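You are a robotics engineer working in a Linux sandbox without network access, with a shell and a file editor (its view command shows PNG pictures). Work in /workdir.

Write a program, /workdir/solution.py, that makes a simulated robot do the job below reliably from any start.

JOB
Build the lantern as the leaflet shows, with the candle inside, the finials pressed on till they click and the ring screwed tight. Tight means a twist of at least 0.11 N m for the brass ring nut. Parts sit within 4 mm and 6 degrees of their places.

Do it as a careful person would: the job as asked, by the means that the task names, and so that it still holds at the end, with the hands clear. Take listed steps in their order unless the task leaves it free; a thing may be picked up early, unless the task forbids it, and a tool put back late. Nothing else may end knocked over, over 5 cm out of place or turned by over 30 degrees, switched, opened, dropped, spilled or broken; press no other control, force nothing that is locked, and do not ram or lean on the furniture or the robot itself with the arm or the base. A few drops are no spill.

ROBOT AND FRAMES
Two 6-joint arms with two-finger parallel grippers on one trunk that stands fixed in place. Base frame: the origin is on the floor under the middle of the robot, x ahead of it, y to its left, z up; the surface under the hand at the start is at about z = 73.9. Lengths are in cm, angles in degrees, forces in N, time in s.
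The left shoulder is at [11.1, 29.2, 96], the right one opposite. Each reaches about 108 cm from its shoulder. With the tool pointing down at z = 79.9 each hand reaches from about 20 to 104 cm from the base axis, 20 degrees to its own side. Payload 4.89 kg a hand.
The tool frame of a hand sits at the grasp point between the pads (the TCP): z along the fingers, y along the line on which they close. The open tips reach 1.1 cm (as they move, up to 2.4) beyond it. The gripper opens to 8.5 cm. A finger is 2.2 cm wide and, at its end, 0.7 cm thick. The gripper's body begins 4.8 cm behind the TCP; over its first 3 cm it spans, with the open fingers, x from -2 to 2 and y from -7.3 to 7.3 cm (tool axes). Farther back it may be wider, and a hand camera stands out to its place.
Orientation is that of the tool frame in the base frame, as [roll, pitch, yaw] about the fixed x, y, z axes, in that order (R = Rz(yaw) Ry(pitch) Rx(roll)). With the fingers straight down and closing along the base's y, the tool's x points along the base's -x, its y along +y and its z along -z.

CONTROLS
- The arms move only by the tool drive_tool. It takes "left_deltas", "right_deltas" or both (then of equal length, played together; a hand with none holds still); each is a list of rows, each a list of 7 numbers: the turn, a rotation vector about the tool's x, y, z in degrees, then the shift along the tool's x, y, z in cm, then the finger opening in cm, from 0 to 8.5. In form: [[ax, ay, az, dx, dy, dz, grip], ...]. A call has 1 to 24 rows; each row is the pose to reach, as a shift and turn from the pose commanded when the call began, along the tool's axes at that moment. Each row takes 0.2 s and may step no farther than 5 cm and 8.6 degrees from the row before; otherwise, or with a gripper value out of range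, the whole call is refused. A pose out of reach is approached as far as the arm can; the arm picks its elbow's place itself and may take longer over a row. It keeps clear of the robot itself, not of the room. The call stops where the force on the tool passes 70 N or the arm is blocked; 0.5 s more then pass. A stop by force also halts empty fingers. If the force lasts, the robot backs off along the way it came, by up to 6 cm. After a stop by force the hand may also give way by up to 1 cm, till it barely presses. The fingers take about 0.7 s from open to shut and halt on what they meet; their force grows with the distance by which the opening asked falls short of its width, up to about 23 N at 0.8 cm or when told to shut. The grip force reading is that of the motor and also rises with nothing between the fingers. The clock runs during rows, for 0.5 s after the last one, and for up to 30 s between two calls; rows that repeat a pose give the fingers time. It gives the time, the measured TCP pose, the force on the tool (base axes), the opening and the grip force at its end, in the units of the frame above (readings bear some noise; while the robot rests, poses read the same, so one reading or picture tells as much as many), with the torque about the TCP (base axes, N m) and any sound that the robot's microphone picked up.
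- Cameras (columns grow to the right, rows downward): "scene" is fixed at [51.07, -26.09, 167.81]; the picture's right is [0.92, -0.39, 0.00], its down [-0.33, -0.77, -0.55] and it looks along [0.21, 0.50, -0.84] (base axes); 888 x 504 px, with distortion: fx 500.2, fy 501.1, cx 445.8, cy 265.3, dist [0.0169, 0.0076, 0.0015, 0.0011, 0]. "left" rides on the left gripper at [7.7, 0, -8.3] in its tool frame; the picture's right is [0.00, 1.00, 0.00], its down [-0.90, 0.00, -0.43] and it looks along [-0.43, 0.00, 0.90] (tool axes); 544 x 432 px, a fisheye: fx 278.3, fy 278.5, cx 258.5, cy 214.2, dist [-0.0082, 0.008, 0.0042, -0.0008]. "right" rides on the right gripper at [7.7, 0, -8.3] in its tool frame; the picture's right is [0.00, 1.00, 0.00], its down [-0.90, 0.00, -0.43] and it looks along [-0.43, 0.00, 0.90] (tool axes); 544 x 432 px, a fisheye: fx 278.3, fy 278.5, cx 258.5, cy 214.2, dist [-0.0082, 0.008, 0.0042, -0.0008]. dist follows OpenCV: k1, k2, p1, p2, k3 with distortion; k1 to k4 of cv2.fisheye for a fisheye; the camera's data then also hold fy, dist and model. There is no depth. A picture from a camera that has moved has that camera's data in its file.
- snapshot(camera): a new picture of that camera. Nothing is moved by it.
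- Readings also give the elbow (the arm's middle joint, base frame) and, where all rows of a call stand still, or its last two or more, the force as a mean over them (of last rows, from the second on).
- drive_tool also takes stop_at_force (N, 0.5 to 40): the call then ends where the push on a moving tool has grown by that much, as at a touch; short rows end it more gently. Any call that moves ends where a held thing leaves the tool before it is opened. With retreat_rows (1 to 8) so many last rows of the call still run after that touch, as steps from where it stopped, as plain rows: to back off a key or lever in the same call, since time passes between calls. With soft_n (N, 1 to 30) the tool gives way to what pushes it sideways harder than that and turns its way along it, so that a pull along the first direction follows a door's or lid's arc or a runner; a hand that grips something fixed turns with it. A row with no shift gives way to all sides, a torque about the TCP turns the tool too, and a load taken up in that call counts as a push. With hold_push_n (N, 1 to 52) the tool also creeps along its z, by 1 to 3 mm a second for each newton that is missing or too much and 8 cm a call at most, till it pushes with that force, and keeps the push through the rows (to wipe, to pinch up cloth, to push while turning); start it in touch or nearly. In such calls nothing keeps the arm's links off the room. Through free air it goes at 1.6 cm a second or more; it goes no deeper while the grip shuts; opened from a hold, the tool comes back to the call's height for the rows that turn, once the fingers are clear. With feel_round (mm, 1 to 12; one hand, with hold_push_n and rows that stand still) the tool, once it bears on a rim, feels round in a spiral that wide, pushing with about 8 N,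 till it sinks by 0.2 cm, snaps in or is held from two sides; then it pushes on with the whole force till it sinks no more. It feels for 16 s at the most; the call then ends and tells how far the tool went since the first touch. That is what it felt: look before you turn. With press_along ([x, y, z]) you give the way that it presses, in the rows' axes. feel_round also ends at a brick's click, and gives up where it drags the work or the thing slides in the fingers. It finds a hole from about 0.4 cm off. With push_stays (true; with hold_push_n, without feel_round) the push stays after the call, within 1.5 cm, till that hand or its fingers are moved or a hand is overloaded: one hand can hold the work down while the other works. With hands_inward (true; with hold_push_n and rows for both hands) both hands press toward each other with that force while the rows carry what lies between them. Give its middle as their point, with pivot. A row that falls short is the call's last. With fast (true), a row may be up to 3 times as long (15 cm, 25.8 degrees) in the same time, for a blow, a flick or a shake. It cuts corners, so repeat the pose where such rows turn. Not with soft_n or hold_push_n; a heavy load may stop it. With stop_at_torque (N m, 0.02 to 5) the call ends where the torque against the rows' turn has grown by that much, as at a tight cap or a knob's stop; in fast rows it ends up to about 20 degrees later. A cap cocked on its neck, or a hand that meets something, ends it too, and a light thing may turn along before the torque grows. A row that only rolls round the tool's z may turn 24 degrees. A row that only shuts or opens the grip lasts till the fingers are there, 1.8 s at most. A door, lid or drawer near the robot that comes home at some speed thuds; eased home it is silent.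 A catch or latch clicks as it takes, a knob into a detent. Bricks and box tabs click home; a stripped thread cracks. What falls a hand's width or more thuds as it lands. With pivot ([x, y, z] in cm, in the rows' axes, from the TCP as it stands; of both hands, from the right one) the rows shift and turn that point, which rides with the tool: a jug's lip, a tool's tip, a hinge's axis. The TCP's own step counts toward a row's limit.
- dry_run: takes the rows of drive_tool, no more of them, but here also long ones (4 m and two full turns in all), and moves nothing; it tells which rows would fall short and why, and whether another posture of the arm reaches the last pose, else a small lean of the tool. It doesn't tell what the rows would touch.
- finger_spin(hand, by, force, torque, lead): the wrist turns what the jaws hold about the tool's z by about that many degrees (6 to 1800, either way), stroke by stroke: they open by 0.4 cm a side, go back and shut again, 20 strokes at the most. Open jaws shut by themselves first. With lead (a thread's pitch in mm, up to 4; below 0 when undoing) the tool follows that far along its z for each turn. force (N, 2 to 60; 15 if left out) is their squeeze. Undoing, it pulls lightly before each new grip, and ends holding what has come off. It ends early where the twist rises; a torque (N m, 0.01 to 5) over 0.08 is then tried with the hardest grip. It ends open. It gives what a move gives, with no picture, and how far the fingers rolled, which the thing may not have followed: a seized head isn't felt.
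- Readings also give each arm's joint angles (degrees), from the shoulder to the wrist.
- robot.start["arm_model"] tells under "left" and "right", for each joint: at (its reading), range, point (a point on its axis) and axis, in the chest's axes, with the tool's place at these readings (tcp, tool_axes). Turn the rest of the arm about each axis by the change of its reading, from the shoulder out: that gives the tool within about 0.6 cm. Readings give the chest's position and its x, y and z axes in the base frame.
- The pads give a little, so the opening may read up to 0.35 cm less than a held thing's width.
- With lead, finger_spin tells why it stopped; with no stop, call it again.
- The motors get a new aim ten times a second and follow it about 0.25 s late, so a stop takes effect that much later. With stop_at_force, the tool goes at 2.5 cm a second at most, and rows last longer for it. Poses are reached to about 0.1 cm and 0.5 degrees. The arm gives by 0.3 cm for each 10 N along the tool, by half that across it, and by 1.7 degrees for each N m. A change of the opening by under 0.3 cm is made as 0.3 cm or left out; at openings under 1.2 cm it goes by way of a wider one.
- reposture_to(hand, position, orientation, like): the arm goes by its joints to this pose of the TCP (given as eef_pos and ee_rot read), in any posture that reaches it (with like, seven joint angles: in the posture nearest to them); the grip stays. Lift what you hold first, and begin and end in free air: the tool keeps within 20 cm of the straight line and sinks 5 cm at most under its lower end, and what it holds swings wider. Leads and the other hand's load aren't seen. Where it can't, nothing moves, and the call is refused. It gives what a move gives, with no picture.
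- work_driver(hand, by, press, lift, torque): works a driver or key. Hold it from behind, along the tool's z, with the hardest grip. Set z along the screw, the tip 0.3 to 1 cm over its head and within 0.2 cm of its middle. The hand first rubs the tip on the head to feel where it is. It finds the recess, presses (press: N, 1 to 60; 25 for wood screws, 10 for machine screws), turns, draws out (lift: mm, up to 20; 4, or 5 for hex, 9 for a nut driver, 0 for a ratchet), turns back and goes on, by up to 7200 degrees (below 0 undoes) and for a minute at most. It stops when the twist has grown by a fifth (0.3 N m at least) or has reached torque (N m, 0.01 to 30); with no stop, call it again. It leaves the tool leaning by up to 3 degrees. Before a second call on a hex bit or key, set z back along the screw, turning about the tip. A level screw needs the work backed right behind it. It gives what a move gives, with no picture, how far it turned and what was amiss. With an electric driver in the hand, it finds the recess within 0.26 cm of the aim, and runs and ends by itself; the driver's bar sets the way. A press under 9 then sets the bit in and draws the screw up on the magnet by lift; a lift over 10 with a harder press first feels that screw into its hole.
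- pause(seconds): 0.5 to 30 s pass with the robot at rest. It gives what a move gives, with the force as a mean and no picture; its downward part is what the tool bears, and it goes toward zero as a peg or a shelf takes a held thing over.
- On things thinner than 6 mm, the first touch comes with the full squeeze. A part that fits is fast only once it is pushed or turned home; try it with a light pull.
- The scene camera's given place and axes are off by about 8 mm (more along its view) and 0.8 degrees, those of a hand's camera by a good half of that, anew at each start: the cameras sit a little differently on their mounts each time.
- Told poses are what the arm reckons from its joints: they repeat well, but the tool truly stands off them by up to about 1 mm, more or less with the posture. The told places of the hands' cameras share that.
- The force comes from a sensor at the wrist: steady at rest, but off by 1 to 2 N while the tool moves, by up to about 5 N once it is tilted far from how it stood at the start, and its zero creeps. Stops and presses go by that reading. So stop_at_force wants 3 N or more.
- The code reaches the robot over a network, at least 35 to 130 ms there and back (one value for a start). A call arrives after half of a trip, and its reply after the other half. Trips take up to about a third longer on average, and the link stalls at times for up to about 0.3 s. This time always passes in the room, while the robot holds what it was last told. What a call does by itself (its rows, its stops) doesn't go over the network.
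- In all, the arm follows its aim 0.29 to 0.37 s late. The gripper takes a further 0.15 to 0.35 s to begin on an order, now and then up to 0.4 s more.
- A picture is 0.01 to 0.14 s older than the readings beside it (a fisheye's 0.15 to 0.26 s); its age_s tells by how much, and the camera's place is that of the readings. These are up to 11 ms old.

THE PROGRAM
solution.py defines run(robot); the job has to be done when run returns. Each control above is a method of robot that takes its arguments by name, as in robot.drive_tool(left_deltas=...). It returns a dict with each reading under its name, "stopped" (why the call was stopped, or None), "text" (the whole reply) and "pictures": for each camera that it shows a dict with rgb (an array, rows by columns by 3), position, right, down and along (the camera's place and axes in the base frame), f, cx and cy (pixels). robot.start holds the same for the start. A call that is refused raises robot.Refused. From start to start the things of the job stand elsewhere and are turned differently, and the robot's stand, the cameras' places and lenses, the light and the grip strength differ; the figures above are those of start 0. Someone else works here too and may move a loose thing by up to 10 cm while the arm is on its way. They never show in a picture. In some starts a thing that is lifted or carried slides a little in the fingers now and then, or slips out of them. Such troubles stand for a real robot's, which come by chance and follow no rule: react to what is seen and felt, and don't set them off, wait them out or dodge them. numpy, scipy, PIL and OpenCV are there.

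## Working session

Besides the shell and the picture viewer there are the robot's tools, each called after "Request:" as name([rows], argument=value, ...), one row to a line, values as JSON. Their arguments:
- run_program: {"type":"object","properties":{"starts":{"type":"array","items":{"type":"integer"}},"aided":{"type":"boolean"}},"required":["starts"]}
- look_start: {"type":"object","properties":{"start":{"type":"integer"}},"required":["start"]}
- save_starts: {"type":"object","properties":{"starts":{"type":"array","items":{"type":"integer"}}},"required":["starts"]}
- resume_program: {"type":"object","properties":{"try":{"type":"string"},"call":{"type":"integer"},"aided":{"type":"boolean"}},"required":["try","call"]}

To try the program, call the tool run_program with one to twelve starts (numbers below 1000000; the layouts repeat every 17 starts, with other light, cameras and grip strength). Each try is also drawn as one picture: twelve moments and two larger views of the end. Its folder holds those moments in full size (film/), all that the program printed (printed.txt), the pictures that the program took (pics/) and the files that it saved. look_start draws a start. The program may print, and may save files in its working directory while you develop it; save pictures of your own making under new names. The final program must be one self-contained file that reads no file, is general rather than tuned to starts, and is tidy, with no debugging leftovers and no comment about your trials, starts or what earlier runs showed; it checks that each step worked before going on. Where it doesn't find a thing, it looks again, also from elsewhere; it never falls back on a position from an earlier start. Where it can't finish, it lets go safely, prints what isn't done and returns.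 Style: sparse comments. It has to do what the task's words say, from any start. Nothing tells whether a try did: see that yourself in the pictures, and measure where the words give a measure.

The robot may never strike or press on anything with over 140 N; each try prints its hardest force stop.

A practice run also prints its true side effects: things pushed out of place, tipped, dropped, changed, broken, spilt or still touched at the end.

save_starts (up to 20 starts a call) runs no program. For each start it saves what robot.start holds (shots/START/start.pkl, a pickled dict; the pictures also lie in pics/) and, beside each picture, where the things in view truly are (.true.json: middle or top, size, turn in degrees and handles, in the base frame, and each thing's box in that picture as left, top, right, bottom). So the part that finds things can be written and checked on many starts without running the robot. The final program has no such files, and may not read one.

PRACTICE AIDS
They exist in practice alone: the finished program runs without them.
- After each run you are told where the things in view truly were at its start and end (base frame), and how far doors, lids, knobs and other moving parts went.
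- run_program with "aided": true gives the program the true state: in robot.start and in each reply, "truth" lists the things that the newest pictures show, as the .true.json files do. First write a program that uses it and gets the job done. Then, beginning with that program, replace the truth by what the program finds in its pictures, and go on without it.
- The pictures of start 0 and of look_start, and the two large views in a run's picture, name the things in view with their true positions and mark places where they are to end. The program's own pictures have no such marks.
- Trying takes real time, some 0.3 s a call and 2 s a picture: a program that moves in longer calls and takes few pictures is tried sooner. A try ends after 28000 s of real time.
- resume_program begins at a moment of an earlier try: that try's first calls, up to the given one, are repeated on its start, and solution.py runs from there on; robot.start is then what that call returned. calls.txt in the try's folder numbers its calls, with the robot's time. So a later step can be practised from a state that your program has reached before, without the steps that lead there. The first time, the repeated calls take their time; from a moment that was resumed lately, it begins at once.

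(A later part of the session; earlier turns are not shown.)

```bash
cd /workdir && cat src/g_moves.py
```

```text
class Hold:
    """Grips at one place of a part: tool poses in its frame, tilted about the line on which the fingers close.

    A pad entry tells where the place lies on the pads: off their middle, and behind their ends."""

    def __init__(self, kind, place, yaws, width, opening, tilts, pads, cost=0.0, seats=True):
        self.width, self.opening, self.seats = width, opening, seats
        self.boxes = fingers(width, opening).boxes
        grips = list(itertools.product(yaws, tilts, pads + [(-off, depth) for off, depth in pads if off]))
        poses = np.array([place @ turn(z=yaw) @ DOWN @ turn(y=tilt) @ shift(off, 0, depth - fingertip(width))
                          for yaw, tilt, (off, depth) in grips])
        costs = np.array([cost + 0.4 / min(depth, 1.1 - abs(off)) + 0.2 / depth for _, _, (off, depth) in grips])
        palm = HAND_BODY + Boxes.around([block(2.0, 7.3, (-9.3, -4.8))], 0.3)
        free = palm.at(poses).clearance(kind.shape.boxes) > 0
        free &= [fingers(width + 0.7, opening).distance(apply(inv(T), kind.shape.corners)).min() > 0 for T in poses]
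        self.poses, self.costs = poses[free], costs[free]


def fan(limit, step):
    return np.arange(-limit, limit + 1, step)


def lying(kind, height):
    """A level frame on the axis of a lying part, its y across it."""
    return placed(inv(kind.rests[1]) @ turn(z=90), UP * height)


SIDES = (0, 90, 180, 270)
ASKEW, MORE_ASKEW = (-25, 25, 155, 205), (-55, 55, 125, 235)
HOLDS = {
    BASE: [Hold(BASE, shift(0, -3.96, 1.85), (0, 180), 4.5, 6.2, fan(30, 10), [(0, 0.6), (0.5, 0.4)])],
    CANDLE: [Hold(CANDLE, shift(z=2.8), [0], 3.8, 5.8, fan(75, 15), [(0, 1.1), (0.2, 0.7)])],
    POST: [Hold(POST, shift(z=11), SIDES, 2.2, 3.8, fan(90, 10), [(0, 1.6), (0, 0.9), (0.4, 0.6)]),
           *[Hold(POST, shift(z=z), SIDES, 2.2, 3.8, fan(150, 15), [(0, 0.8)], 1, False) for z in (2.4, 5.3, 8.2)],
           Hold(POST, shift(z=13.7), SIDES, 0.8, 1.8, fan(105, 15), [(0, 0.7)], 2, False),
           Hold(POST, shift(z=0.1), SIDES, 1.2, 2.2, fan(180, 15), [(0, 0.7)], 2, False)],
    PANEL: [Hold(PANEL, shift(z=8.9), [0], 0.6, 2.2, fan(40, 8), [(0, 1.5), (0, 0.8)]),
            *[Hold(PANEL, shift(2.4, 0, z), (0, 180), 0.6, 2.2, fan(180, 20), [(0, 0.8)], 1, False)
              for z in (1.5, 5.5, 9)],
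            *[Hold(PANEL, shift(z=z), [90], 7.4, 8.5, fan(140, 10), [(0, 0.8), (0, 0.22), (0.9, 0.13)], 1, False)
              for z in (2, 4.5, 7, 9.5)]],
    FRAME: [Hold(FRAME, shift(0, 4.46, 0.5), (0, 180), 3.1, 5.0, fan(24, 8), [(0, 0.38), (0.4, 0.28), (0.7, 0.22)])],
    FINIAL: [Hold(FINIAL, shift(z=1.25), [0], 2.1, 3.4, fan(136, 8), [(0, 0.85), (0.3, 0.6), (0.33, 0.48)]),
             Hold(FINIAL, lying(FINIAL, 1.15), ASKEW, 2.3, 3.6, fan(48, 12), [(0, 0.9), (0.6, 0.6)], 1, False),
             Hold(FINIAL, lying(FINIAL, 1.15), MORE_ASKEW, 2.5, 3.8, fan(48, 12), [(0, 0.9), (0.6, 0.6)], 4, False)],
    ROOF: [Hold(ROOF, shift(z=4.4), [0], 2.4, 4.4, fan(30, 10), [(0, 0.7)]),
           Hold(ROOF, shift(z=4.4), [0], 2.4, 4.4, fan(96, 8), [(0.4, 0.7), (0.5, 0.35)], 1),
           *[Hold(ROOF, shift(x, 0, 0.95), [0], 6.8, 8.5, fan(150, 15), [(0, 0.8), (0.5, 0.6)], 1, False)
             for x in (-1, 1)]],
    RING: [Hold(RING, shift(z=3.6), [0], 0.55, 3.0, [0], [(0, 1.6)]),
           Hold(RING, lying(RING, 0.1), (0, 180), 2.3, 4.4, fan(45, 9), [(0, 0.9), (0, 0.42), (0.15, 0.55)], 0, False),
           Hold(RING, lying(RING, 0.1), ASKEW, 2.3, 3.6, fan(45, 9), [(0.15, 0.55), (0.6, 0.7)], 2, False)],
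}
LANTERN = Boxes.around([block(7.2, 7.2, (0, 2.4)), block(6, 6, (0, 17))])
HOVER = 5.0
STANDING_DROP = 1.4  # the fingers reach below the ring's foot while they stand it up
Move = collections.namedtuple("Move", "cost part hand hold grip goal seats", defaults=[None] * 5)


def strain(q):
    """A cost for postures near the ends of the joints' ranges."""
    slack = np.minimum(q - JOINT_LOW, JOINT_HIGH - q) / [10, 10, 16, 15, 25, 15]
    return np.nan_to_num((np.maximum(1 - slack, 0) ** 2).sum(-1) * 2, nan=np.inf)


class Stop:
    """A pose of a part on its way, with the cost and the best twin for each grip of each hand there."""

    def __init__(self, spaces, kind, pose, seat=False):
        self.pose, part, lift = pose, Thing(kind, pose), kind.fit + 2.5 if seat else HOVER
        self.grips, costs, twins = [], [], []
        for space, hold in itertools.product(spaces, HOLDS[kind]):
            tools = pose @ kind.twins @ hold.poses[:, None]
            lean, skew = angle(tools[..., :3, 2], -UP), abs(tools[..., 2, 1])
            usable = (lean < 105) & (skew < (0.8 if part.tilted else 0.3)) & (hold.seats or not seat)
            camera_under = np.maximum(-tools[..., 2, 0], 0) ** 2
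            cost = np.where(usable, lean / 40 + 8 * skew + 13 * seat * camera_under, np.inf)
            way = [shift(z=height) @ tools for height in (0, lift, *np.arange(1.5, lift - 1, 2.5))]
            for count, poses in enumerate(way + [part.backed(tools, back) for back in (2, HOVER) if part.tilted]):
                live = np.isfinite(cost)
                q = joints_for(space.hand, poses[live])
                room = space.room(q, hold.boxes)
                cost[live] += np.where(room > (0 if seat else -0.5), (room < 0) * (2 - 10 * room), np.inf)
                if count < 2:
                    cost[live] += strain(q) / 2 + np.maximum(1 - room, 0) ** 2
            self.grips += [(space.hand, hold, grip) for grip in hold.poses]
            costs.append(cost.min(1) + hold.costs / 2)
            twins.append(kind.twins[cost.argmin(1)])
        self.costs, self.twins = np.hstack(costs), np.vstack(twins)


class Bench:
    """What stands where on the table, and how to get a part from one place to another."""

    def __init__(self, table, things, home=None):
        self.table, self.things, self.built, self.shunned = table, things, [], []
        self.home = home or {hand: self.home_of(hand) for hand in HANDS}

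    def home_of(self, hand):
        """The posture in which an arm waits while the other one works."""
        q = np.array([[pan, -12, 112, 100, 90, 0] for pan in range(-15, 50, 5)], float)
        return q[arm_boxes(hand, q)[0].clearance(self.table.boxes() + self.clutter(), 4.0).argmax()]

    def space(self, hand, but):
        """Where a hand may work: not at or just under the waiting arm."""
        waiting = whole_arm(OTHER[hand], self.home[OTHER[hand]], OPEN_HAND, ELBOW_ROOM + 1)
        return Space(hand, self.table, self.clutter(but) + waiting + waiting.at(shift(z=-8)))

    def all(self, *kinds):
        return [thing for thing in self.things if thing.kind in kinds]

    def loose(self, *kinds):
        return [thing for thing in self.all(*kinds) if thing not in self.built]

    @property
    def base(self):
        return self.all(BASE)[0]

    def missing(self):
        return [kind for kind in (BASE, *STEPS) if len(self.all(kind)) < max(len(kind.seats), 1)]

    def near(self, place, reach, but=None):
        return [thing for thing in self.things if thing is not but and thing.distance(place) < reach]

    def groups(self):
        """The base and the racks, each with what it holds."""
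        def holds(rack, part):
            return part.kind is RACKS[rack.kind] and gap(rack.pose @ rack.kind.seats, part.pose)[0].min() < 1

        racks = [[rack] + [part for part in self.loose(*STEPS) if holds(rack, part)] for rack in self.all(*RACKS)]
        return [[self.base, *self.built], *racks]

    def free_slots(self, kind, but=None):
        slots = [rack.pose @ slot for rack in self.all(*RACKS) if RACKS[rack.kind] is kind for slot in rack.kind.seats]
        parts = [part for part in self.all(kind) if part is not but]
        return [slot for slot in slots if all(gap(slot, part.pose)[0] > 2 for part in parts)]

    def clutter(self, *but):
        """The room that things take; before they are found, all the room that they might."""
        x, y = self.table.half
        if len(self.things) <= len(but):
            return Boxes.around([block(x, y, (0, 17)), block((35 - x, x), y, (0, 27))]).at(self.table.pose)
        return functools.reduce(Boxes.__add__, [thing.boxes for thing in self.things if thing not in but])

    def seats(self, kind):
        """The empty seats for a kind, the farthest first."""
        empty = [seat for seat in kind.seats
                 if all(gap(self.base.pose @ seat, part.pose)[0] > 2 for part in self.built if part.kind is kind)]
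        return sorted(empty, key=lambda seat: -(self.base.pose @ seat)[0, 3])

    def step(self):
        """The kind of part that is due."""
        return next((kind for kind in STEPS if self.seats(kind)), None)

    def strike(self, thing):
        self.things = [other for other in self.things if other is not thing]
        self.built = [other for other in self.built if other is not thing]

    def free_places(self, part, poses_at, avoid=None):
        """Batches of poses about roomy places on the table within easy reach, the best first."""
        places, shape = self.table.grid(2.0), part.kind.shape
        fixed = self.clutter(part) + LANTERN.at(self.base.pose if avoid is None else avoid, 4)
        size = np.ptp(shape.corners, axis=0).max() * 0.6
        room = Boxes.around([block(0, 0, (0, 20))], size).at(places).clearance(fixed, 12.0)
        inset, reach = self.table.inset(places[:, :3, 3]) - size, np.array([span(hand, places) for hand in HANDS])
        cost = sum(12 / np.clip(spare, 2, 12) + 2 * np.maximum(2 - spare, 0) for spare in (room, inset))
        cost += np.maximum(reach.min(0) - 78, 0) / 3 + np.maximum(reach.min(0) - 84, 0)
        cost += Boxes.around([block(0, 0, 0)]).at(places).clearance(self.table.walls(), 35.0) / -6
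        for stretch in (np.maximum(reach.max(0) - 84, 0) / 3, gap(places, part.pose)[0] / 15) * 2:
            best = np.argmin(cost + stretch)
            cost[gap(places, places[best])[0] < 7] = np.inf
            yield [pose for pose in poses_at(part, places[best]) if shape.boxes.at(pose[None]).clearance(fixed) > 0
                   and self.table.inset(apply(pose, shape.corners)).min() > 2]

    def layovers(self, part):
        """Batches of poses in which a part can be put down to take it anew."""
        ways = QUARTERS if part.kind is POST else AS_IS
        yield [slot @ way for slot in self.free_slots(part.kind, part) for way in ways]
        yield from self.free_places(part, set_down)

    def dislike(self, hand, hold, grip):
        """A cost for a grip that is like those that have gone wrong."""
        return sum(3.0 for move in self.shunned if move.hand == hand and move.hold is hold
                   and gap(move.part.kind.twins @ grip, move.grip)[1].min() < 16)

    def plan(self, part, goals, seat=False, direct=False):
        """The first move on the cheapest way of a part to one of the goals."""
        if not goals:
            return Move(np.inf, part)
        spaces = [self.space(hand, part) for hand in HANDS]
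        stops = [Stop(spaces, part.kind, part.pose)] + [Stop(spaces, part.kind, goal, seat) for goal in goals]
        extra = [self.dislike(*grip) for grip in stops[0].grips]
        for tried, batch in enumerate(itertools.chain([[]], [] if direct else self.layovers(part))):
            stops += [Stop(spaces, part.kind, pose) for pose in batch]
            costs = np.array([stop.costs for stop in stops])
            legs = costs[:, None] + costs + extra + 3
            total, before = dijkstra(legs.min(-1), indices=0, return_predecessors=True)
            end = 1 + total[1:len(goals) + 1].argmin()
            if total[end] < 11 + 4 * tried or np.isinf(costs[0].min() + costs[1:len(goals) + 1].min()):
                break
        cost = total[end]
        while before[end] > 0:
            end = before[end]
        way = legs[0, end].argmin()
        (hand, hold, grip), twin = stops[0].grips[way], stops[0].twins[way]
        goal = stops[end].pose @ stops[end].twins[way] @ inv(twin)
        return Move(cost, part, hand, hold, twin @ grip, goal, seat and end <= len(goals))

    def next_move(self, kind):
        """The next move toward filling a seat of this kind; parts that have strayed from their rack go first."""
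        racked = sum(self.groups(), [])
        for stray in (True, False):
            parts = [part for part in self.loose(kind) if stray != (part in racked)]
            for seat in self.seats(kind):
                goals = [shift(z=kind.proud) @ self.base.pose @ seat]
                for part in sorted(parts, key=lambda part: self.plan(part, goals, True, direct=True).cost):
                    if np.isfinite((move := self.plan(part, goals, True)).cost):
                        return move
            for part in [part for part in parts if part.tilted]:
                if np.isfinite((move := self.plan(part, sum(self.free_places(part, as_it_is), []))).cost):
                    return move
        raise Failed(f"no {kind.name} is found that can be brought to its place")

    def in_the_way(self, site):
        """Parts that could not be taken with the lantern at the site."""
        def shut_in(part):
            spaces = [Space(hand, self.table, LANTERN.at(site, 0.7)) for hand in HANDS]
            return (part.boxes.at(AS_IS).clearance(LANTERN.at(site)) < min(gap(site, self.base.pose)[0], 1.5)
                    or Stop(spaces, part.kind, part.pose).costs.min() > 3)

        return [part for part in self.loose(CANDLE, FRAME, FINIAL, ROOF, RING)
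                if gap(site, part.pose)[0] < 24 and shut_in(part)]

    def next_clearing(self, site):
        """The next move toward having the base at the site with room around it, if any is left."""
        for part in self.in_the_way(site):
            return self.plan(part, sum(self.free_places(part, set_down, site), []))
        if gap(site, self.base.pose)[0] > 1:
            return self.plan(self.base, [site])

    def rehearse(self, site):
        """The cost of the whole job with the base at the site."""
        model, cost = Bench(self.table, [Thing(thing.kind, thing.pose) for thing in self.things], self.home), 0
        while cost < 60 and (move := model.next_clearing(site)):
            cost, move.part.pose = cost + move.cost + 4, move.goal
        for kind in STEPS:
            for seat in model.seats(kind)[:len(model.loose(kind))]:
                goal, part = model.base.pose @ seat, max(model.loose(kind), key=lambda part: part.pose[0, 3])
                cost, part.pose = cost + min(model.plan(part, [shift(z=kind.proud) @ goal], True).cost, 60), goal
                model.built.append(part)
        return cost

    def best_site(self):
        sites = (self.table.grid(2.0)[:, None] @ turns(2, np.arange(0, 90, 22.5))).reshape(-1, 4, 4)
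        corners = sites[:, None, :3, :3] @ block(7.2, 7.2, 0)[..., None] + sites[:, None, :3, 3:]
        sites = sites[self.table.inset(corners[..., 0]).min(1) > 3]
        cost = 30 / self.table.inset(sites[:, :3, 3])
        for kind, easy in ((PANEL, 80), (POST, 84)):
            for part in self.loose(kind):
                cost += (np.maximum(span(min(HANDS, key=lambda hand: span(hand, part.pose)), sites) - easy, 0) / 5) ** 2
        for thing in self.things:
            room = LANTERN.at(sites).clearance(thing.boxes, 8.0)
            if thing.kind in (LEAFLET, *RACKS):
                cost += np.where(room > 2, 12 / np.maximum(room, 2), np.inf)
            elif thing.kind is not BASE:
                cost += 5 * (room < 1.5) + (8 - np.maximum(room, 0)) / 4
        trials = [self.base.pose]
        for _ in range(4):
            trials.append(sites[cost.argmin()])
            distance, swing = gap(sites, trials[-1])
            cost += 20 * np.exp(-(distance / 7) ** 2) * (abs(wrap(swing, 90)) < 30)
        return min(trials, key=self.rehearse)


def span(hand, poses):
    return norm((poses[..., :3, 3] - MIRROR[hand][:3, :3] @ SHOULDER)[..., :2])


def resting(kind, rest, place):
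    """Poses in which a thing rests about a place on the table."""
    yaws = np.arange(0, 360 if rest else 360 / len(kind.twins), 45.0 if rest or kind is RING else 30.0)
    return list(place @ turns(2, yaws) @ shift(*-apply(kind.rests[rest], kind.shape.centre)[:2]) @ kind.rests[rest])


def set_down(part, place):
    """Poses in which a part may be put down: standing, or lying if it does now."""
    kind = part.kind
    poses = [] if kind in RACKS.values() else resting(kind, 0, place @ shift(z=STANDING_DROP * (kind is RING)))
    for rest in range(1, len(kind.rests) if part.pose[2, 2] < 0.8 else 0):
        if rest == 1 or kind is POST:
            poses += resting(kind, rest, place)
    return poses


def as_it_is(part, place):
    """Poses in which a part touches the table at a place, tilted as it is now."""
    pose = shift(*-part.centre[:2], -part.ridges[:, 2].min()) @ part.pose
    return list(place @ turns(2, np.arange(0.0, 360, 45)) @ pose)
```

```bash
cd /workdir && cat src/c_parts.py && cat exp/plot.py && cat exp/mk.sh && ls runs | tail -20
```

```text
# ---------------------------------------------------------------- the kit

QUARTERS = turns(2, np.arange(4) * 90.0)
HALVES = QUARTERS[::2]
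ALL_ROUND = turns(2, np.arange(24) * 15.0)
AS_IS = QUARTERS[:1]


def four(corners):
    return [apply(T, corners) for T in QUARTERS]


def hoop(radius, wire, height, pieces=20):
    section = apply(shift(x=radius), lathe((wire, 0), sides=14))
    cuts = [apply(shift(z=height) @ turn(y=360 * k / pieces), section) for k in range(pieces + 1)]
    return [np.vstack(pair) for pair in zip(cuts, cuts[1:])]


class Kind:
    """A sort of thing: its shape, the turns that leave it the same, how else it can lie and its seats on the base.

    It enters a seat from the height fit, and the hand brings it down to the height proud."""

    def __init__(self, name, colour, solids, cuts=(), twins=AS_IS, lying=(), seats=(), fit=0.0, proud=0.0):
        self.name, self.colour, self.shape = name, colour, Shape(solids, cuts)
        self.twins, self.seats, self.fit, self.proud = twins, list(seats), fit, proud
        self.rests = [shift(z=-apply(T, self.shape.corners)[:, 2].min()) @ T for T in (np.eye(4), *lying)]


BASE = Kind("base", "dark", [block(7.2, 7.2, (0, 1)), block(6.2, 6.2, (1, 2.4))],
            four(block(0.68, 0.68, (1, 2.4)) + [4.4, 4.4, 0]) + [lathe((2.04, 1), (2.04, 2.4))]
            + [apply(T @ shift(z=0.5) @ turn(z=90) @ turn(x=90), slab([(5, 7.2), (4.2, 6.5)], 0.5)) for T in HALVES],
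            twins=QUARTERS)
CANDLE = Kind("candle", "white", [lathe((1.7, 0), (1.9, 0.2), (1.9, 3.8)),
                                  lathe((0.25, 3.8), (0.38, 4.4), (0.05, 5.6), sides=16)],
              twins=ALL_ROUND, lying=[turn(x=90)], seats=[shift(z=1.0)], fit=1.4)
POST = Kind("post", "dark", [np.vstack([block(0.45, 0.45, (0, 0.2)), block(0.6, 0.6, (0.2, 1.3))]),
                             block(1.1, 1.1, (1.3, 12.5)), lathe((0.4, 12.5), (0.4, 14.25), (0.28, 14.4), sides=20)],
            [block((0.6, 1.1), 0.4, (1.3, 12.5)), block(0.4, (0.6, 1.1), (1.3, 12.5))],
            lying=turn(x=90) @ QUARTERS, seats=QUARTERS @ shift(-4.4, -4.4, 1.1), fit=1.3)
PANEL = Kind("panel", "pale", [slab([(3.5, 0), (3.7, 0.2), (3.7, 11)], 0.3)],
             [slab([(2.59, 11), (1.3, 9.8)], 0.3), slab([(1.45, 4.2), (1.75, 3.8), (1.3, 3.1), (0, 2.4)], 0.3),
              slab([(0, 7.9), (0.9, 7.5), (1.55, 6.8), (1.75, 5.8), (1.45, 4.2)], 0.3)],
             twins=HALVES, lying=[turn(x=90)], seats=QUARTERS @ shift(0, 4.4, 2.4), fit=11.2)
FRAME = Kind("top frame", "dark", [block(6, 6, (0, 1))],
             [block(2.93, 2.93, (0, 1))] + four(lathe((0.51, 0), (0.51, 1), sides=24) + [4.4, 4.4, 0]),
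             twins=QUARTERS, seats=[shift(z=13.6)], fit=1.9)
FINIAL = Kind("finial", "pale", [lathe((0.99, 0), (1.05, 0.12), (1.05, 1.2), (0.61, 2.0), (0.1, 2.68))],
              [lathe((0.48, 0), (0.4, 1.0), sides=20)],
              twins=ALL_ROUND, lying=[turn(x=113.5), turn(x=90)],
              seats=QUARTERS @ shift(4.4, 4.4, 14.6), fit=0.9, proud=0.4)
ROOF = Kind("roof", "pale", [block(2.8, 2.8, (0, 0.7)),
                             np.vstack([block(3.4, 3.4, (0.7, 1.2)), block(1.2, 1.2, (1.2, 3.6))]),
                             block(1.2, 1.2, (3.6, 5.1)), lathe((0.3, 5.1), (0.3, 6.1), sides=16)],
            twins=QUARTERS, lying=[turn(x=119.4)], seats=[shift(z=13.9)], fit=0.7)
RING = Kind("ring nut", "brass", [lathe((1.2, 0), (0.5, 1.8))] + hoop(1.4, 0.28, 2.9),
            twins=HALVES, lying=[turn(x=100.8)], seats=[shift(z=19.0)], fit=0.88, proud=0.75)
POST_RACK = Kind("post rack", "oak", [block(2.5, 11, (0, 1.8))], twins=HALVES,
                 seats=[shift(0, y, 0.5) for y in (-8.4, -2.8, 2.8, 8.4)])
PANEL_RACK = Kind("panel rack", "oak", [block(3, 9, (0, 2.6))], twins=HALVES,
                  seats=[shift(0, y, 0.6) for y in (-6.9, -2.3, 2.3, 6.9)])
LEAFLET = Kind("leaflet", "white", [np.vstack([block((0, 21), 21, 0), block((14.4, 14.6), 21, (26, 26))])])
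LEAFLET.shape.boxes = Boxes.around([block((0, 20), 21, (0, 30))], 0.7).at(turn(y=29))
# Logarithms of red over green and of green over blue, against the table's colour.
HUES = {"dark": (0.9, 0.65), "pale": (0.57, 1.0), "brass": (0.64, 1.35), "white": (0.34, 0.5)}
# Turns end for end that leave a part looking much the same.
REVERSED = {POST: shift(z=13.8) @ turn(z=90) @ turn(x=180), PANEL: shift(z=11) @ DOWN, FRAME: shift(z=1) @ DOWN}
ROUND = (CANDLE, FINIAL, RING)
RACKS = {POST_RACK: POST, PANEL_RACK: PANEL}
LARGE = (LEAFLET, BASE, *RACKS, FRAME)
STEPS = (CANDLE, POST, PANEL, FRAME, FINIAL, ROOF, RING)


class Thing:
    def __init__(self, kind, pose):
        self.kind, self.pose = kind, pose

    @property
    def centre(self):
        return apply(self.pose, self.kind.shape.centre)

    @property
    def boxes(self):
        return self.kind.shape.boxes.at(self.pose)

    @property
    def ridges(self):
        return apply(self.pose, self.kind.shape.edge_samples[0])

    @property
    def upset(self):
        """Whether it rests otherwise than such things do when laid out."""
        return abs(self.pose[2, 2] - self.kind.rests[self.kind in (FINIAL, RING)][2, 2]) > 0.2

    @property
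    def tilted(self):
        return self.kind not in ROUND and self.pose[2, 2] < 0.99

    def level(self, table):
        """Lays it on the table if it nearly rests there, and tells whether it does."""
        ways = [rest @ twin for rest in self.kind.rests for twin in self.kind.twins]
        rest = max(ways, key=lambda T: T[2, :3] @ self.pose[2, :3])
        foot, corners = self.pose @ inv(rest), self.kind.shape.corners
        pose = shift(*foot[:2, 3], table.height) @ turn(z=bearing(foot[:3, 0])) @ rest
        if rests := norm(apply(pose, corners) - apply(self.pose, corners)).max() < 0.4:
            self.pose = pose
        return rests

    def backed(self, tools, distance):
        """Tool poses drawn back from it: straight up, or along the fingers if it is tilted."""
        return tools @ shift(z=-distance) if self.tilted else shift(z=distance) @ tools

    def distance(self, points):
        return self.kind.shape.distance(apply(inv(self.pose), points))

    def entry(self, eye, points):
        back = inv(self.pose)
        return self.kind.shape.entry(apply(back, eye), apply(back, points))

    def hides(self, eye, points):
        return self.entry(eye, points) < 1
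exec(open('/workdir/exp/ld.py').read())
KINDS={k.name:k for k in (BASE,LEAFLET,*RACKS,*STEPS)}
def world(s):
    F=pickle.load(open('/workdir/exp/found.pkl','rb'))[s]
    t=Table.__new__(Table);t.doubt=0;t.pose,t.half=F['table']
    return t,[Thing(KINDS[n],P) for n,P in F['things']]
def draw(t,things,label='',S=3.2,extra=()):
    im=np.full((int(105*S),int(200*S),3),255,np.uint8)
    px=lambda p:np.c_[(90-p[:,1])*S,(135-p[:,0])*S]
    cv2.fillConvexPoly(im,cv2.convexHull(px(apply(t.pose,block(*t.half,0))).astype(np.int32)),(190,210,240))
    col=dict(dark=(90,40,20),pale=(220,170,60),white=(255,255,255),brass=(255,0,0),oak=(150,120,80))
    for a in sorted(things,key=lambda a:a.centre[2]):
        im[paint(im.shape[:2],a,px)>0]=col[a.kind.colour]
    for a in extra: cv2.polylines(im,[cv2.convexHull(px(apply(a.pose,a.kind.shape.corners)).astype(np.int32))],True,(0,160,0),1)
    for y in(-42,42): cv2.circle(im,tuple(px(np.array([[6,y]]))[0].astype(int)),int(87*S),(0,0,0),1)
    cv2.putText(im,str(label),(5,15),0,.5,(0,0,0));return im
if __name__=='__main__' and sys.argv[0].endswith('plot.py'):
    mont([draw(*world(s),s) for s in pickle.load(open('exp/found.pkl','rb'))],'v/a.png',4)
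def log(run): return pickle.load(open(f'/workdir/runs/{run}/log.pkl','rb'))
def state(e):
    t=Table.__new__(Table);t.doubt=0;t.pose,t.half=e['table'];th=[Thing(KINDS[n],P.copy()) for n,P,_ in e['things']]
    b=Bench(t,th,Bench(t,[]).home);b.built=[a for a,x in zip(th,e['things']) if x[2]];return b
def views(L,idx):
    mt={}
    for h,(P,tint) in L[-1]['mt'].items(): mt[h]=Mount();mt[h].pose,mt[h].tint=P,tint
    out=[]
    for i in idx:
        e=L[i];p=dict(e['pic']);p['rgb']=cv2.imdecode(p['rgb'],1);out.append(View(p,mt[e['hand']],e['T'],e['grip']))
    return out
def over(v,things=(),sc=1.,others=(),label='',crop=None):
    im=cv2.resize(v.picture['rgb'],None,fx=sc,fy=sc,interpolation=cv2.INTER_CUBIC if sc>1 else cv2.INTER_AREA)
    for t in things:
        for p in (v.project(apply(t.pose,Edges(v,t,others).points))+.5)*sc: cv2.circle(im,tuple(p.astype(int)),int(sc>1.5),(0,255,0),-1)
    if crop is not None:
        c=(v.project(crop[0])*sc).astype(int);r=crop[1];im=np.pad(im,((r,r),(r,r),(0,0)));c=np.clip(c,0,[im.shape[1]-2*r,im.shape[0]-2*r]);im=im[c[1]:c[1]+2*r,c[0]:c[0]+2*r].copy()
    cv2.putText(im,str(label),(4,14),0,.5,(255,255,0));return im
cd /workdir; (cat src/*.py; echo; echo "AID=${1:-0}"; cat exp/dev.py $2) > solution.py; python -c "import solution"
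049_start225
049_start226
049_start227
049_start228
049_start229
049_start230
049_start231
049_start232
050_start224
050_start225
050_start228
051_start221
051_start222
051_start223
051_start227
052_start222
052_start227
052_start229
052_start230
052_start231
```

```bash
cd /workdir && cat src/h_scout.py
```

```text
# ---------------------------------------------------------------- finding things

class Lost(Failed):
    """A thing is not where it was."""


class Scout(Arms):
    """Moves the arms about and keeps track of what is on the table."""

    def __init__(self, robot):
        super().__init__(robot)
        self.mounts = collections.defaultdict(Mount)
        self.load, self.grooved = {}, set()
        self.take_up(Table([self.view(*item) for item in robot.start["pictures"].items()], TABLE_HEIGHT), [], doubt=12)

    def take_up(self, table, things, doubt=0.0):
        """Works at this table from now on. Its walls are at least as far off as the arms stand out."""
        table.doubt = max(min(self.body(hand).at(AS_IS).clearance(table.walls(3), doubt)[0] for hand in HANDS), 0)
        self.bench, self.parked = Bench(table, things), set()

    def view(self, camera, picture):
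        if camera in HANDS:
            return View(picture, self.mounts[camera], self.tool(camera), self.width(camera))
        view = View(picture, self.mounts[camera])
        for hand in HANDS:
            body = self.body(hand)
            for pose, half, pad in zip(body.poses, body.halves, body.pads):
                view.mark(view.open_area, apply(pose, block(*half + pad)), 0)
        return view

    def snap(self, hand):
        return self.view(hand, self.robot.snapshot(camera=hand)["pictures"][hand])

    def body(self, hand, pad=0.0):
        return whole_arm(hand, self.joints(hand), self.carried(hand), pad)

    def carried(self, hand):
        width = round(self.width(hand), 1)
        if move := self.load.get(hand):
            return fingers(width, width).boxes + move.part.kind.shape.boxes.at(inv(move.grip), 0.6)
        return fingers(width, self.grip[hand]).boxes

    def space(self, hand):
        clutter = self.bench.clutter(*[move.part for move in self.load.values()])
        return Space(hand, self.bench.table, clutter + self.body(OTHER[hand], ELBOW_ROOM))

    def travel(self, hand, q, rest=0):
        if np.isnan(q).any():
            raise Blocked(f"the {hand} arm does not reach")
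        self.parked.discard(hand)
        self.follow(hand, self.space(hand).route(self.joints(hand), q, self.carried(hand)), rest)

    def park(self, hand):
        """Takes an arm out of the other one's way, if it has a way there."""
        if hand not in self.parked:
            with contextlib.suppress(Blocked):
                self.travel(hand, self.bench.home[hand])
                self.parked.add(hand)

    def go(self, hand, pose):
        self.park(OTHER[hand])
        self.travel(hand, joints_for(hand, pose), rest=1)

    def look(self, target, distance, earlier=(), hands=HANDS, novelty=3.0, upright=18.0):
        """A list with a view of the target, unlike the earlier ones, if a hand can take one."""
        sight = unit([-0.15, 0, 1])
        poses = aimed(LEANINGS, LENS + distance * sight, target)
        cost = (angle(poses[:, :3, :3] @ sight, -UP) / upright) ** 2
        cost[poses[:, 2, 3] < self.bench.table.height + 14] = np.inf
        for view in earlier:
            cost += novelty * (np.exp(-(gap(poses, view.tool)[1] / 45) ** 2)
                               + np.exp(-(angle(poses[:, 2, :3], view.tool[2, :3]) / 25) ** 2) / 2)
        empty = [hand for hand in hands if hand not in self.load]
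        for hand in sorted(empty, key=lambda h: span(h, shift(*target)) + 12 * (h in self.parked)):
            self.park(OTHER[hand])
            q = joints_for(hand, poses)
            free = self.space(hand).best(q, cost + effort(q, self.joints(hand)) + strain(q), OPEN_HAND)
            for best in itertools.islice(free, 3):
                with contextlib.suppress(Blocked):
                    self.travel(hand, q[best], rest=1)
                    if self.grip[hand] < WIDE_OPEN:
                        self.jaws(hand, WIDE_OPEN)
                    return [self.snap(hand)]
        return []

    def circle(self, target, distance, count, **how):
        views = []
        for _ in range(count):
            views += self.look(target, distance, views, novelty=5, **how)
        return views

    def sweep(self, earlier=()):
        """Views of the whole table, each hand taking its own side."""
        table, views = self.bench.table, []
        stations = (14, -3), (36, -3), (36, -1), (14, -1), (14, 1), (36, 1), (36, 3), (14, 3)
        for hand, (depth, side) in itertools.product(HANDS[::-1], stations):
            place = table.pose @ shift(depth - table.half[0], 0.24 * side * table.half[1])
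            if hand == min(HANDS, key=lambda h: span(h, place)):
                views += self.look(place[:3, 3], 40, [*earlier, *views[-3:]], [hand], novelty=2)
        return views

    def survey(self):
        """Finds the large things, and by them the table's height and how the cameras sit; then the rest."""
        views = []
        for _ in range(3):
            views += self.sweep(views)
            table, groups = find_large(views)
            self.take_up(table, [], doubt=2)
            if len(groups) == len(LARGE):
                break
        marks = [group[0].pose for group in groups if group[0].kind in (BASE, FRAME, POST_RACK)] or [table.pose]
        for hand in HANDS:
            mark = min(marks, key=lambda pose: span(hand, pose))
            views += self.circle(mark[:3, 3] + 2 * UP, 28.5, 4, hands=[hand])
        table, groups = find_large(views)
        if all(group[0].kind is not BASE for group in groups):
            raise Failed("the base is not in sight")
        things = calibrate(views, table, groups, [self.mounts[hand] for hand in HANDS])
        self.take_up(Table(views, table.height), things)
        self.search(views)

    def search(self, views, kinds=STEPS):
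        """Takes stock from these views, and looks further while a thing of these kinds is missing."""
        def missing():
            return [kind for kind in self.bench.missing() if kind in kinds]

        doubtful = []
        for widely in (False, True):
            if widely and missing():
                views = self.sweep()
                track(self.bench, views)
            chart = find_resting(self.bench, views, close=False)
            for kind in missing():
                traces = Traces(views, self.bench.table, self.bench.things, kind)
                for place in [*traces.places(), *chart.blind_spots()[:4 * widely]]:
                    if kind in missing():
                        doubtful += find_near(self.bench, self.circle(place, 28, 5, upright=28), kind)
                        strike_gone(self.bench, views, kind)
        for merit, thing in sorted(doubtful, key=lambda pair: -pair[0]):
            if merit > 0.33 and thing.kind in missing():
                self.bench.things.append(thing)
                strike_gone(self.bench, views, thing.kind)
        self.find_grooves(views)

    def review(self):
        """Takes stock of all the loose parts anew."""
        views = self.sweep()
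        track(self.bench, views)
        for thing in self.bench.loose(*STEPS):
            self.bench.strike(thing)
        self.search(views)

    def find_grooves(self, views):
        """Tells how the posts are turned; one that is set in the wrong way round counts as loose."""
        for post in [post for post in self.bench.all(POST) if post not in self.grooved]:
            close = []
            for _ in range(8):
                votes = groove_votes(views + close, post, self.bench.near(post.centre, 15, post))
                if np.diff(np.sort(votes))[-1] > 1.9:
                    break
                close += self.look(apply(post.pose, [0, 0, 9]), 27, close, novelty=8, upright=45)
            post.pose, views = post.pose @ QUARTERS[votes.argmax()], views + close
            if not post.tilted:
                self.grooved.add(post)
            if votes.argmax() and post in self.bench.built:
                self.bench.built.remove(post)


def find_large(views):
    """The table and, roughly, the large things on it, each with the parts that it holds."""
    table = Table(views, TABLE_HEIGHT)
    chart, groups = Chart(views, table), []
    for kind in LARGE:
        for thing in chart.guesses(kind)[:1]:
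            chart.explain(thing)
            groups.append([thing] + [Thing(RACKS[kind], thing.pose @ slot) for slot in kind.seats if kind in RACKS])
    return table, groups


def calibrate(views, table, groups, mounts):
    things = sum(groups, [])
    marks = [thing for thing in things if thing.kind is not LEAFLET]
    plays = [sliding(*group) for group in groups] + [Play([mount], [0.6] * 6, np.eye(4)) for mount in mounts]
    plays.append(Play(things + [table], [0, 0, 2, 0, 0, 0], np.eye(4)))
    fit(views, marks, plays, things, (16, 14, 12, 10, 8, 6, 4, 4), rough=True)
    for thing in things:
        if thing.kind is LEAFLET:
            fit(views, [thing], [sliding(thing)], things, (12, 8, 6, 4), rough=True)
        if thing.kind is BASE:
            turn_to_fit(views, [thing], things)
    fit(views, marks, plays, things, (3, 2, 2, 2))
    return things


def turn_to_fit(views, group, others):
    """Gives a group the quarter turn about its first thing that suits the views best."""
    quarter, merits = group[0].pose @ QUARTERS[1] @ inv(group[0].pose), []
    for count in range(8):
        if count < 4:
            merits.append(support([Edges(view, thing, others) for view in views for thing in group]))
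        elif count - 4 == np.argmax(merits):
            return
        for thing in group:
            thing.pose = quarter @ thing.pose


def track(bench, views):
    """Follows the lantern and the racks, and strikes out the parts that the views show to be gone."""
    for group in bench.groups():
        first, others = group[0], [thing for thing in bench.things if thing not in group]
        spot = Spot(views, first.centre, others)
        if spot.shows_gone(first):
            for guess in Chart(views, bench.table, others).guesses(first.kind)[:1]:
                for thing in group[::-1]:
                    thing.pose = guess.pose @ inv(first.pose) @ thing.pose
                fit(spot.views, [first], [sliding(*group)], bench.things, (12, 8, 6, 4), rough=True)
                turn_to_fit(spot.views, group, bench.things)
        if len(spot.views) > 1:
            fit(spot.views, group, [sliding(*group)], bench.things, (8, 6, 4, 3), rough=True)
            fit(spot.views, group, [sliding(*group)], bench.things, (3, 2))
    strike_gone(bench, views, *STEPS)


def strike_gone(bench, views, *kinds):
    for thing in bench.all(*kinds):
        if Spot(views, thing.centre, [other for other in bench.things if other is not thing]).shows_gone(thing):
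            bench.strike(thing)


def find_resting(bench, views, close):
    """Enters the missing things that rest on the table, in their racks or in their seats."""
    for kind in bench.missing():
        seats = [bench.base.pose @ seat for seat in bench.seats(kind) if kind is bench.step() is not RING]
        for count, slot in enumerate(seats + bench.free_slots(kind)):
            thing = Thing(kind, slot)
            play = Play([thing], [0.2, 0.2, 0, 2, 2, 3], slot)
            merit = Spot(views, thing.centre, bench.things).rate(thing, play, (3, 2))
            if merit > 0.55 and kind in bench.missing():
                bench.things.append(thing)
                if count < len(seats):
                    thing.pose = slot
                    bench.built.append(thing)
    chart, tried = Chart(views, bench.table, bench.things), []
    while bench.missing() and (patches := [patch for patch in chart.patches() if patch[0] not in tried]):
        tried += [window for window, _ in patches]
        found = [Spot(views, middle + UP, bench.things).identify(chart, window, bench.missing())
                 for window, middle in patches]
        for merit, thing in sorted(found, key=lambda pair: -pair[0]):
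            likely = thing and merit > (0.48 if close else 0.52 + thing.upset) + 0.045 * min(thing.kind.shape.radius, 6)
            if likely and thing.kind in bench.missing():
                bench.things.append(thing)
                chart.explain(thing)
    return chart


def find_near(bench, views, kind):
    """Enters a missing thing from close views, however it lies; gives the finds too doubtful for that, with merits."""
    find_resting(bench, views, close=kind in ROUND)
    if kind not in bench.missing():
        return []
    traces = Traces(views, bench.table, bench.things, kind)
    found = sorted(map(traces.best, traces.places()), key=lambda pair: -pair[0])
    for _, thing in found:
        if kind is FRAME and thing.pose[2, 2] < 0:
            thing.pose = thing.pose @ REVERSED[FRAME]
        thing.level(bench.table)
    if found and found[0][0] > 0.45:
        bench.things.append(found.pop(0)[1])
    elif kind not in ROUND:
        find_resting(bench, views, close=True)
    return found
```

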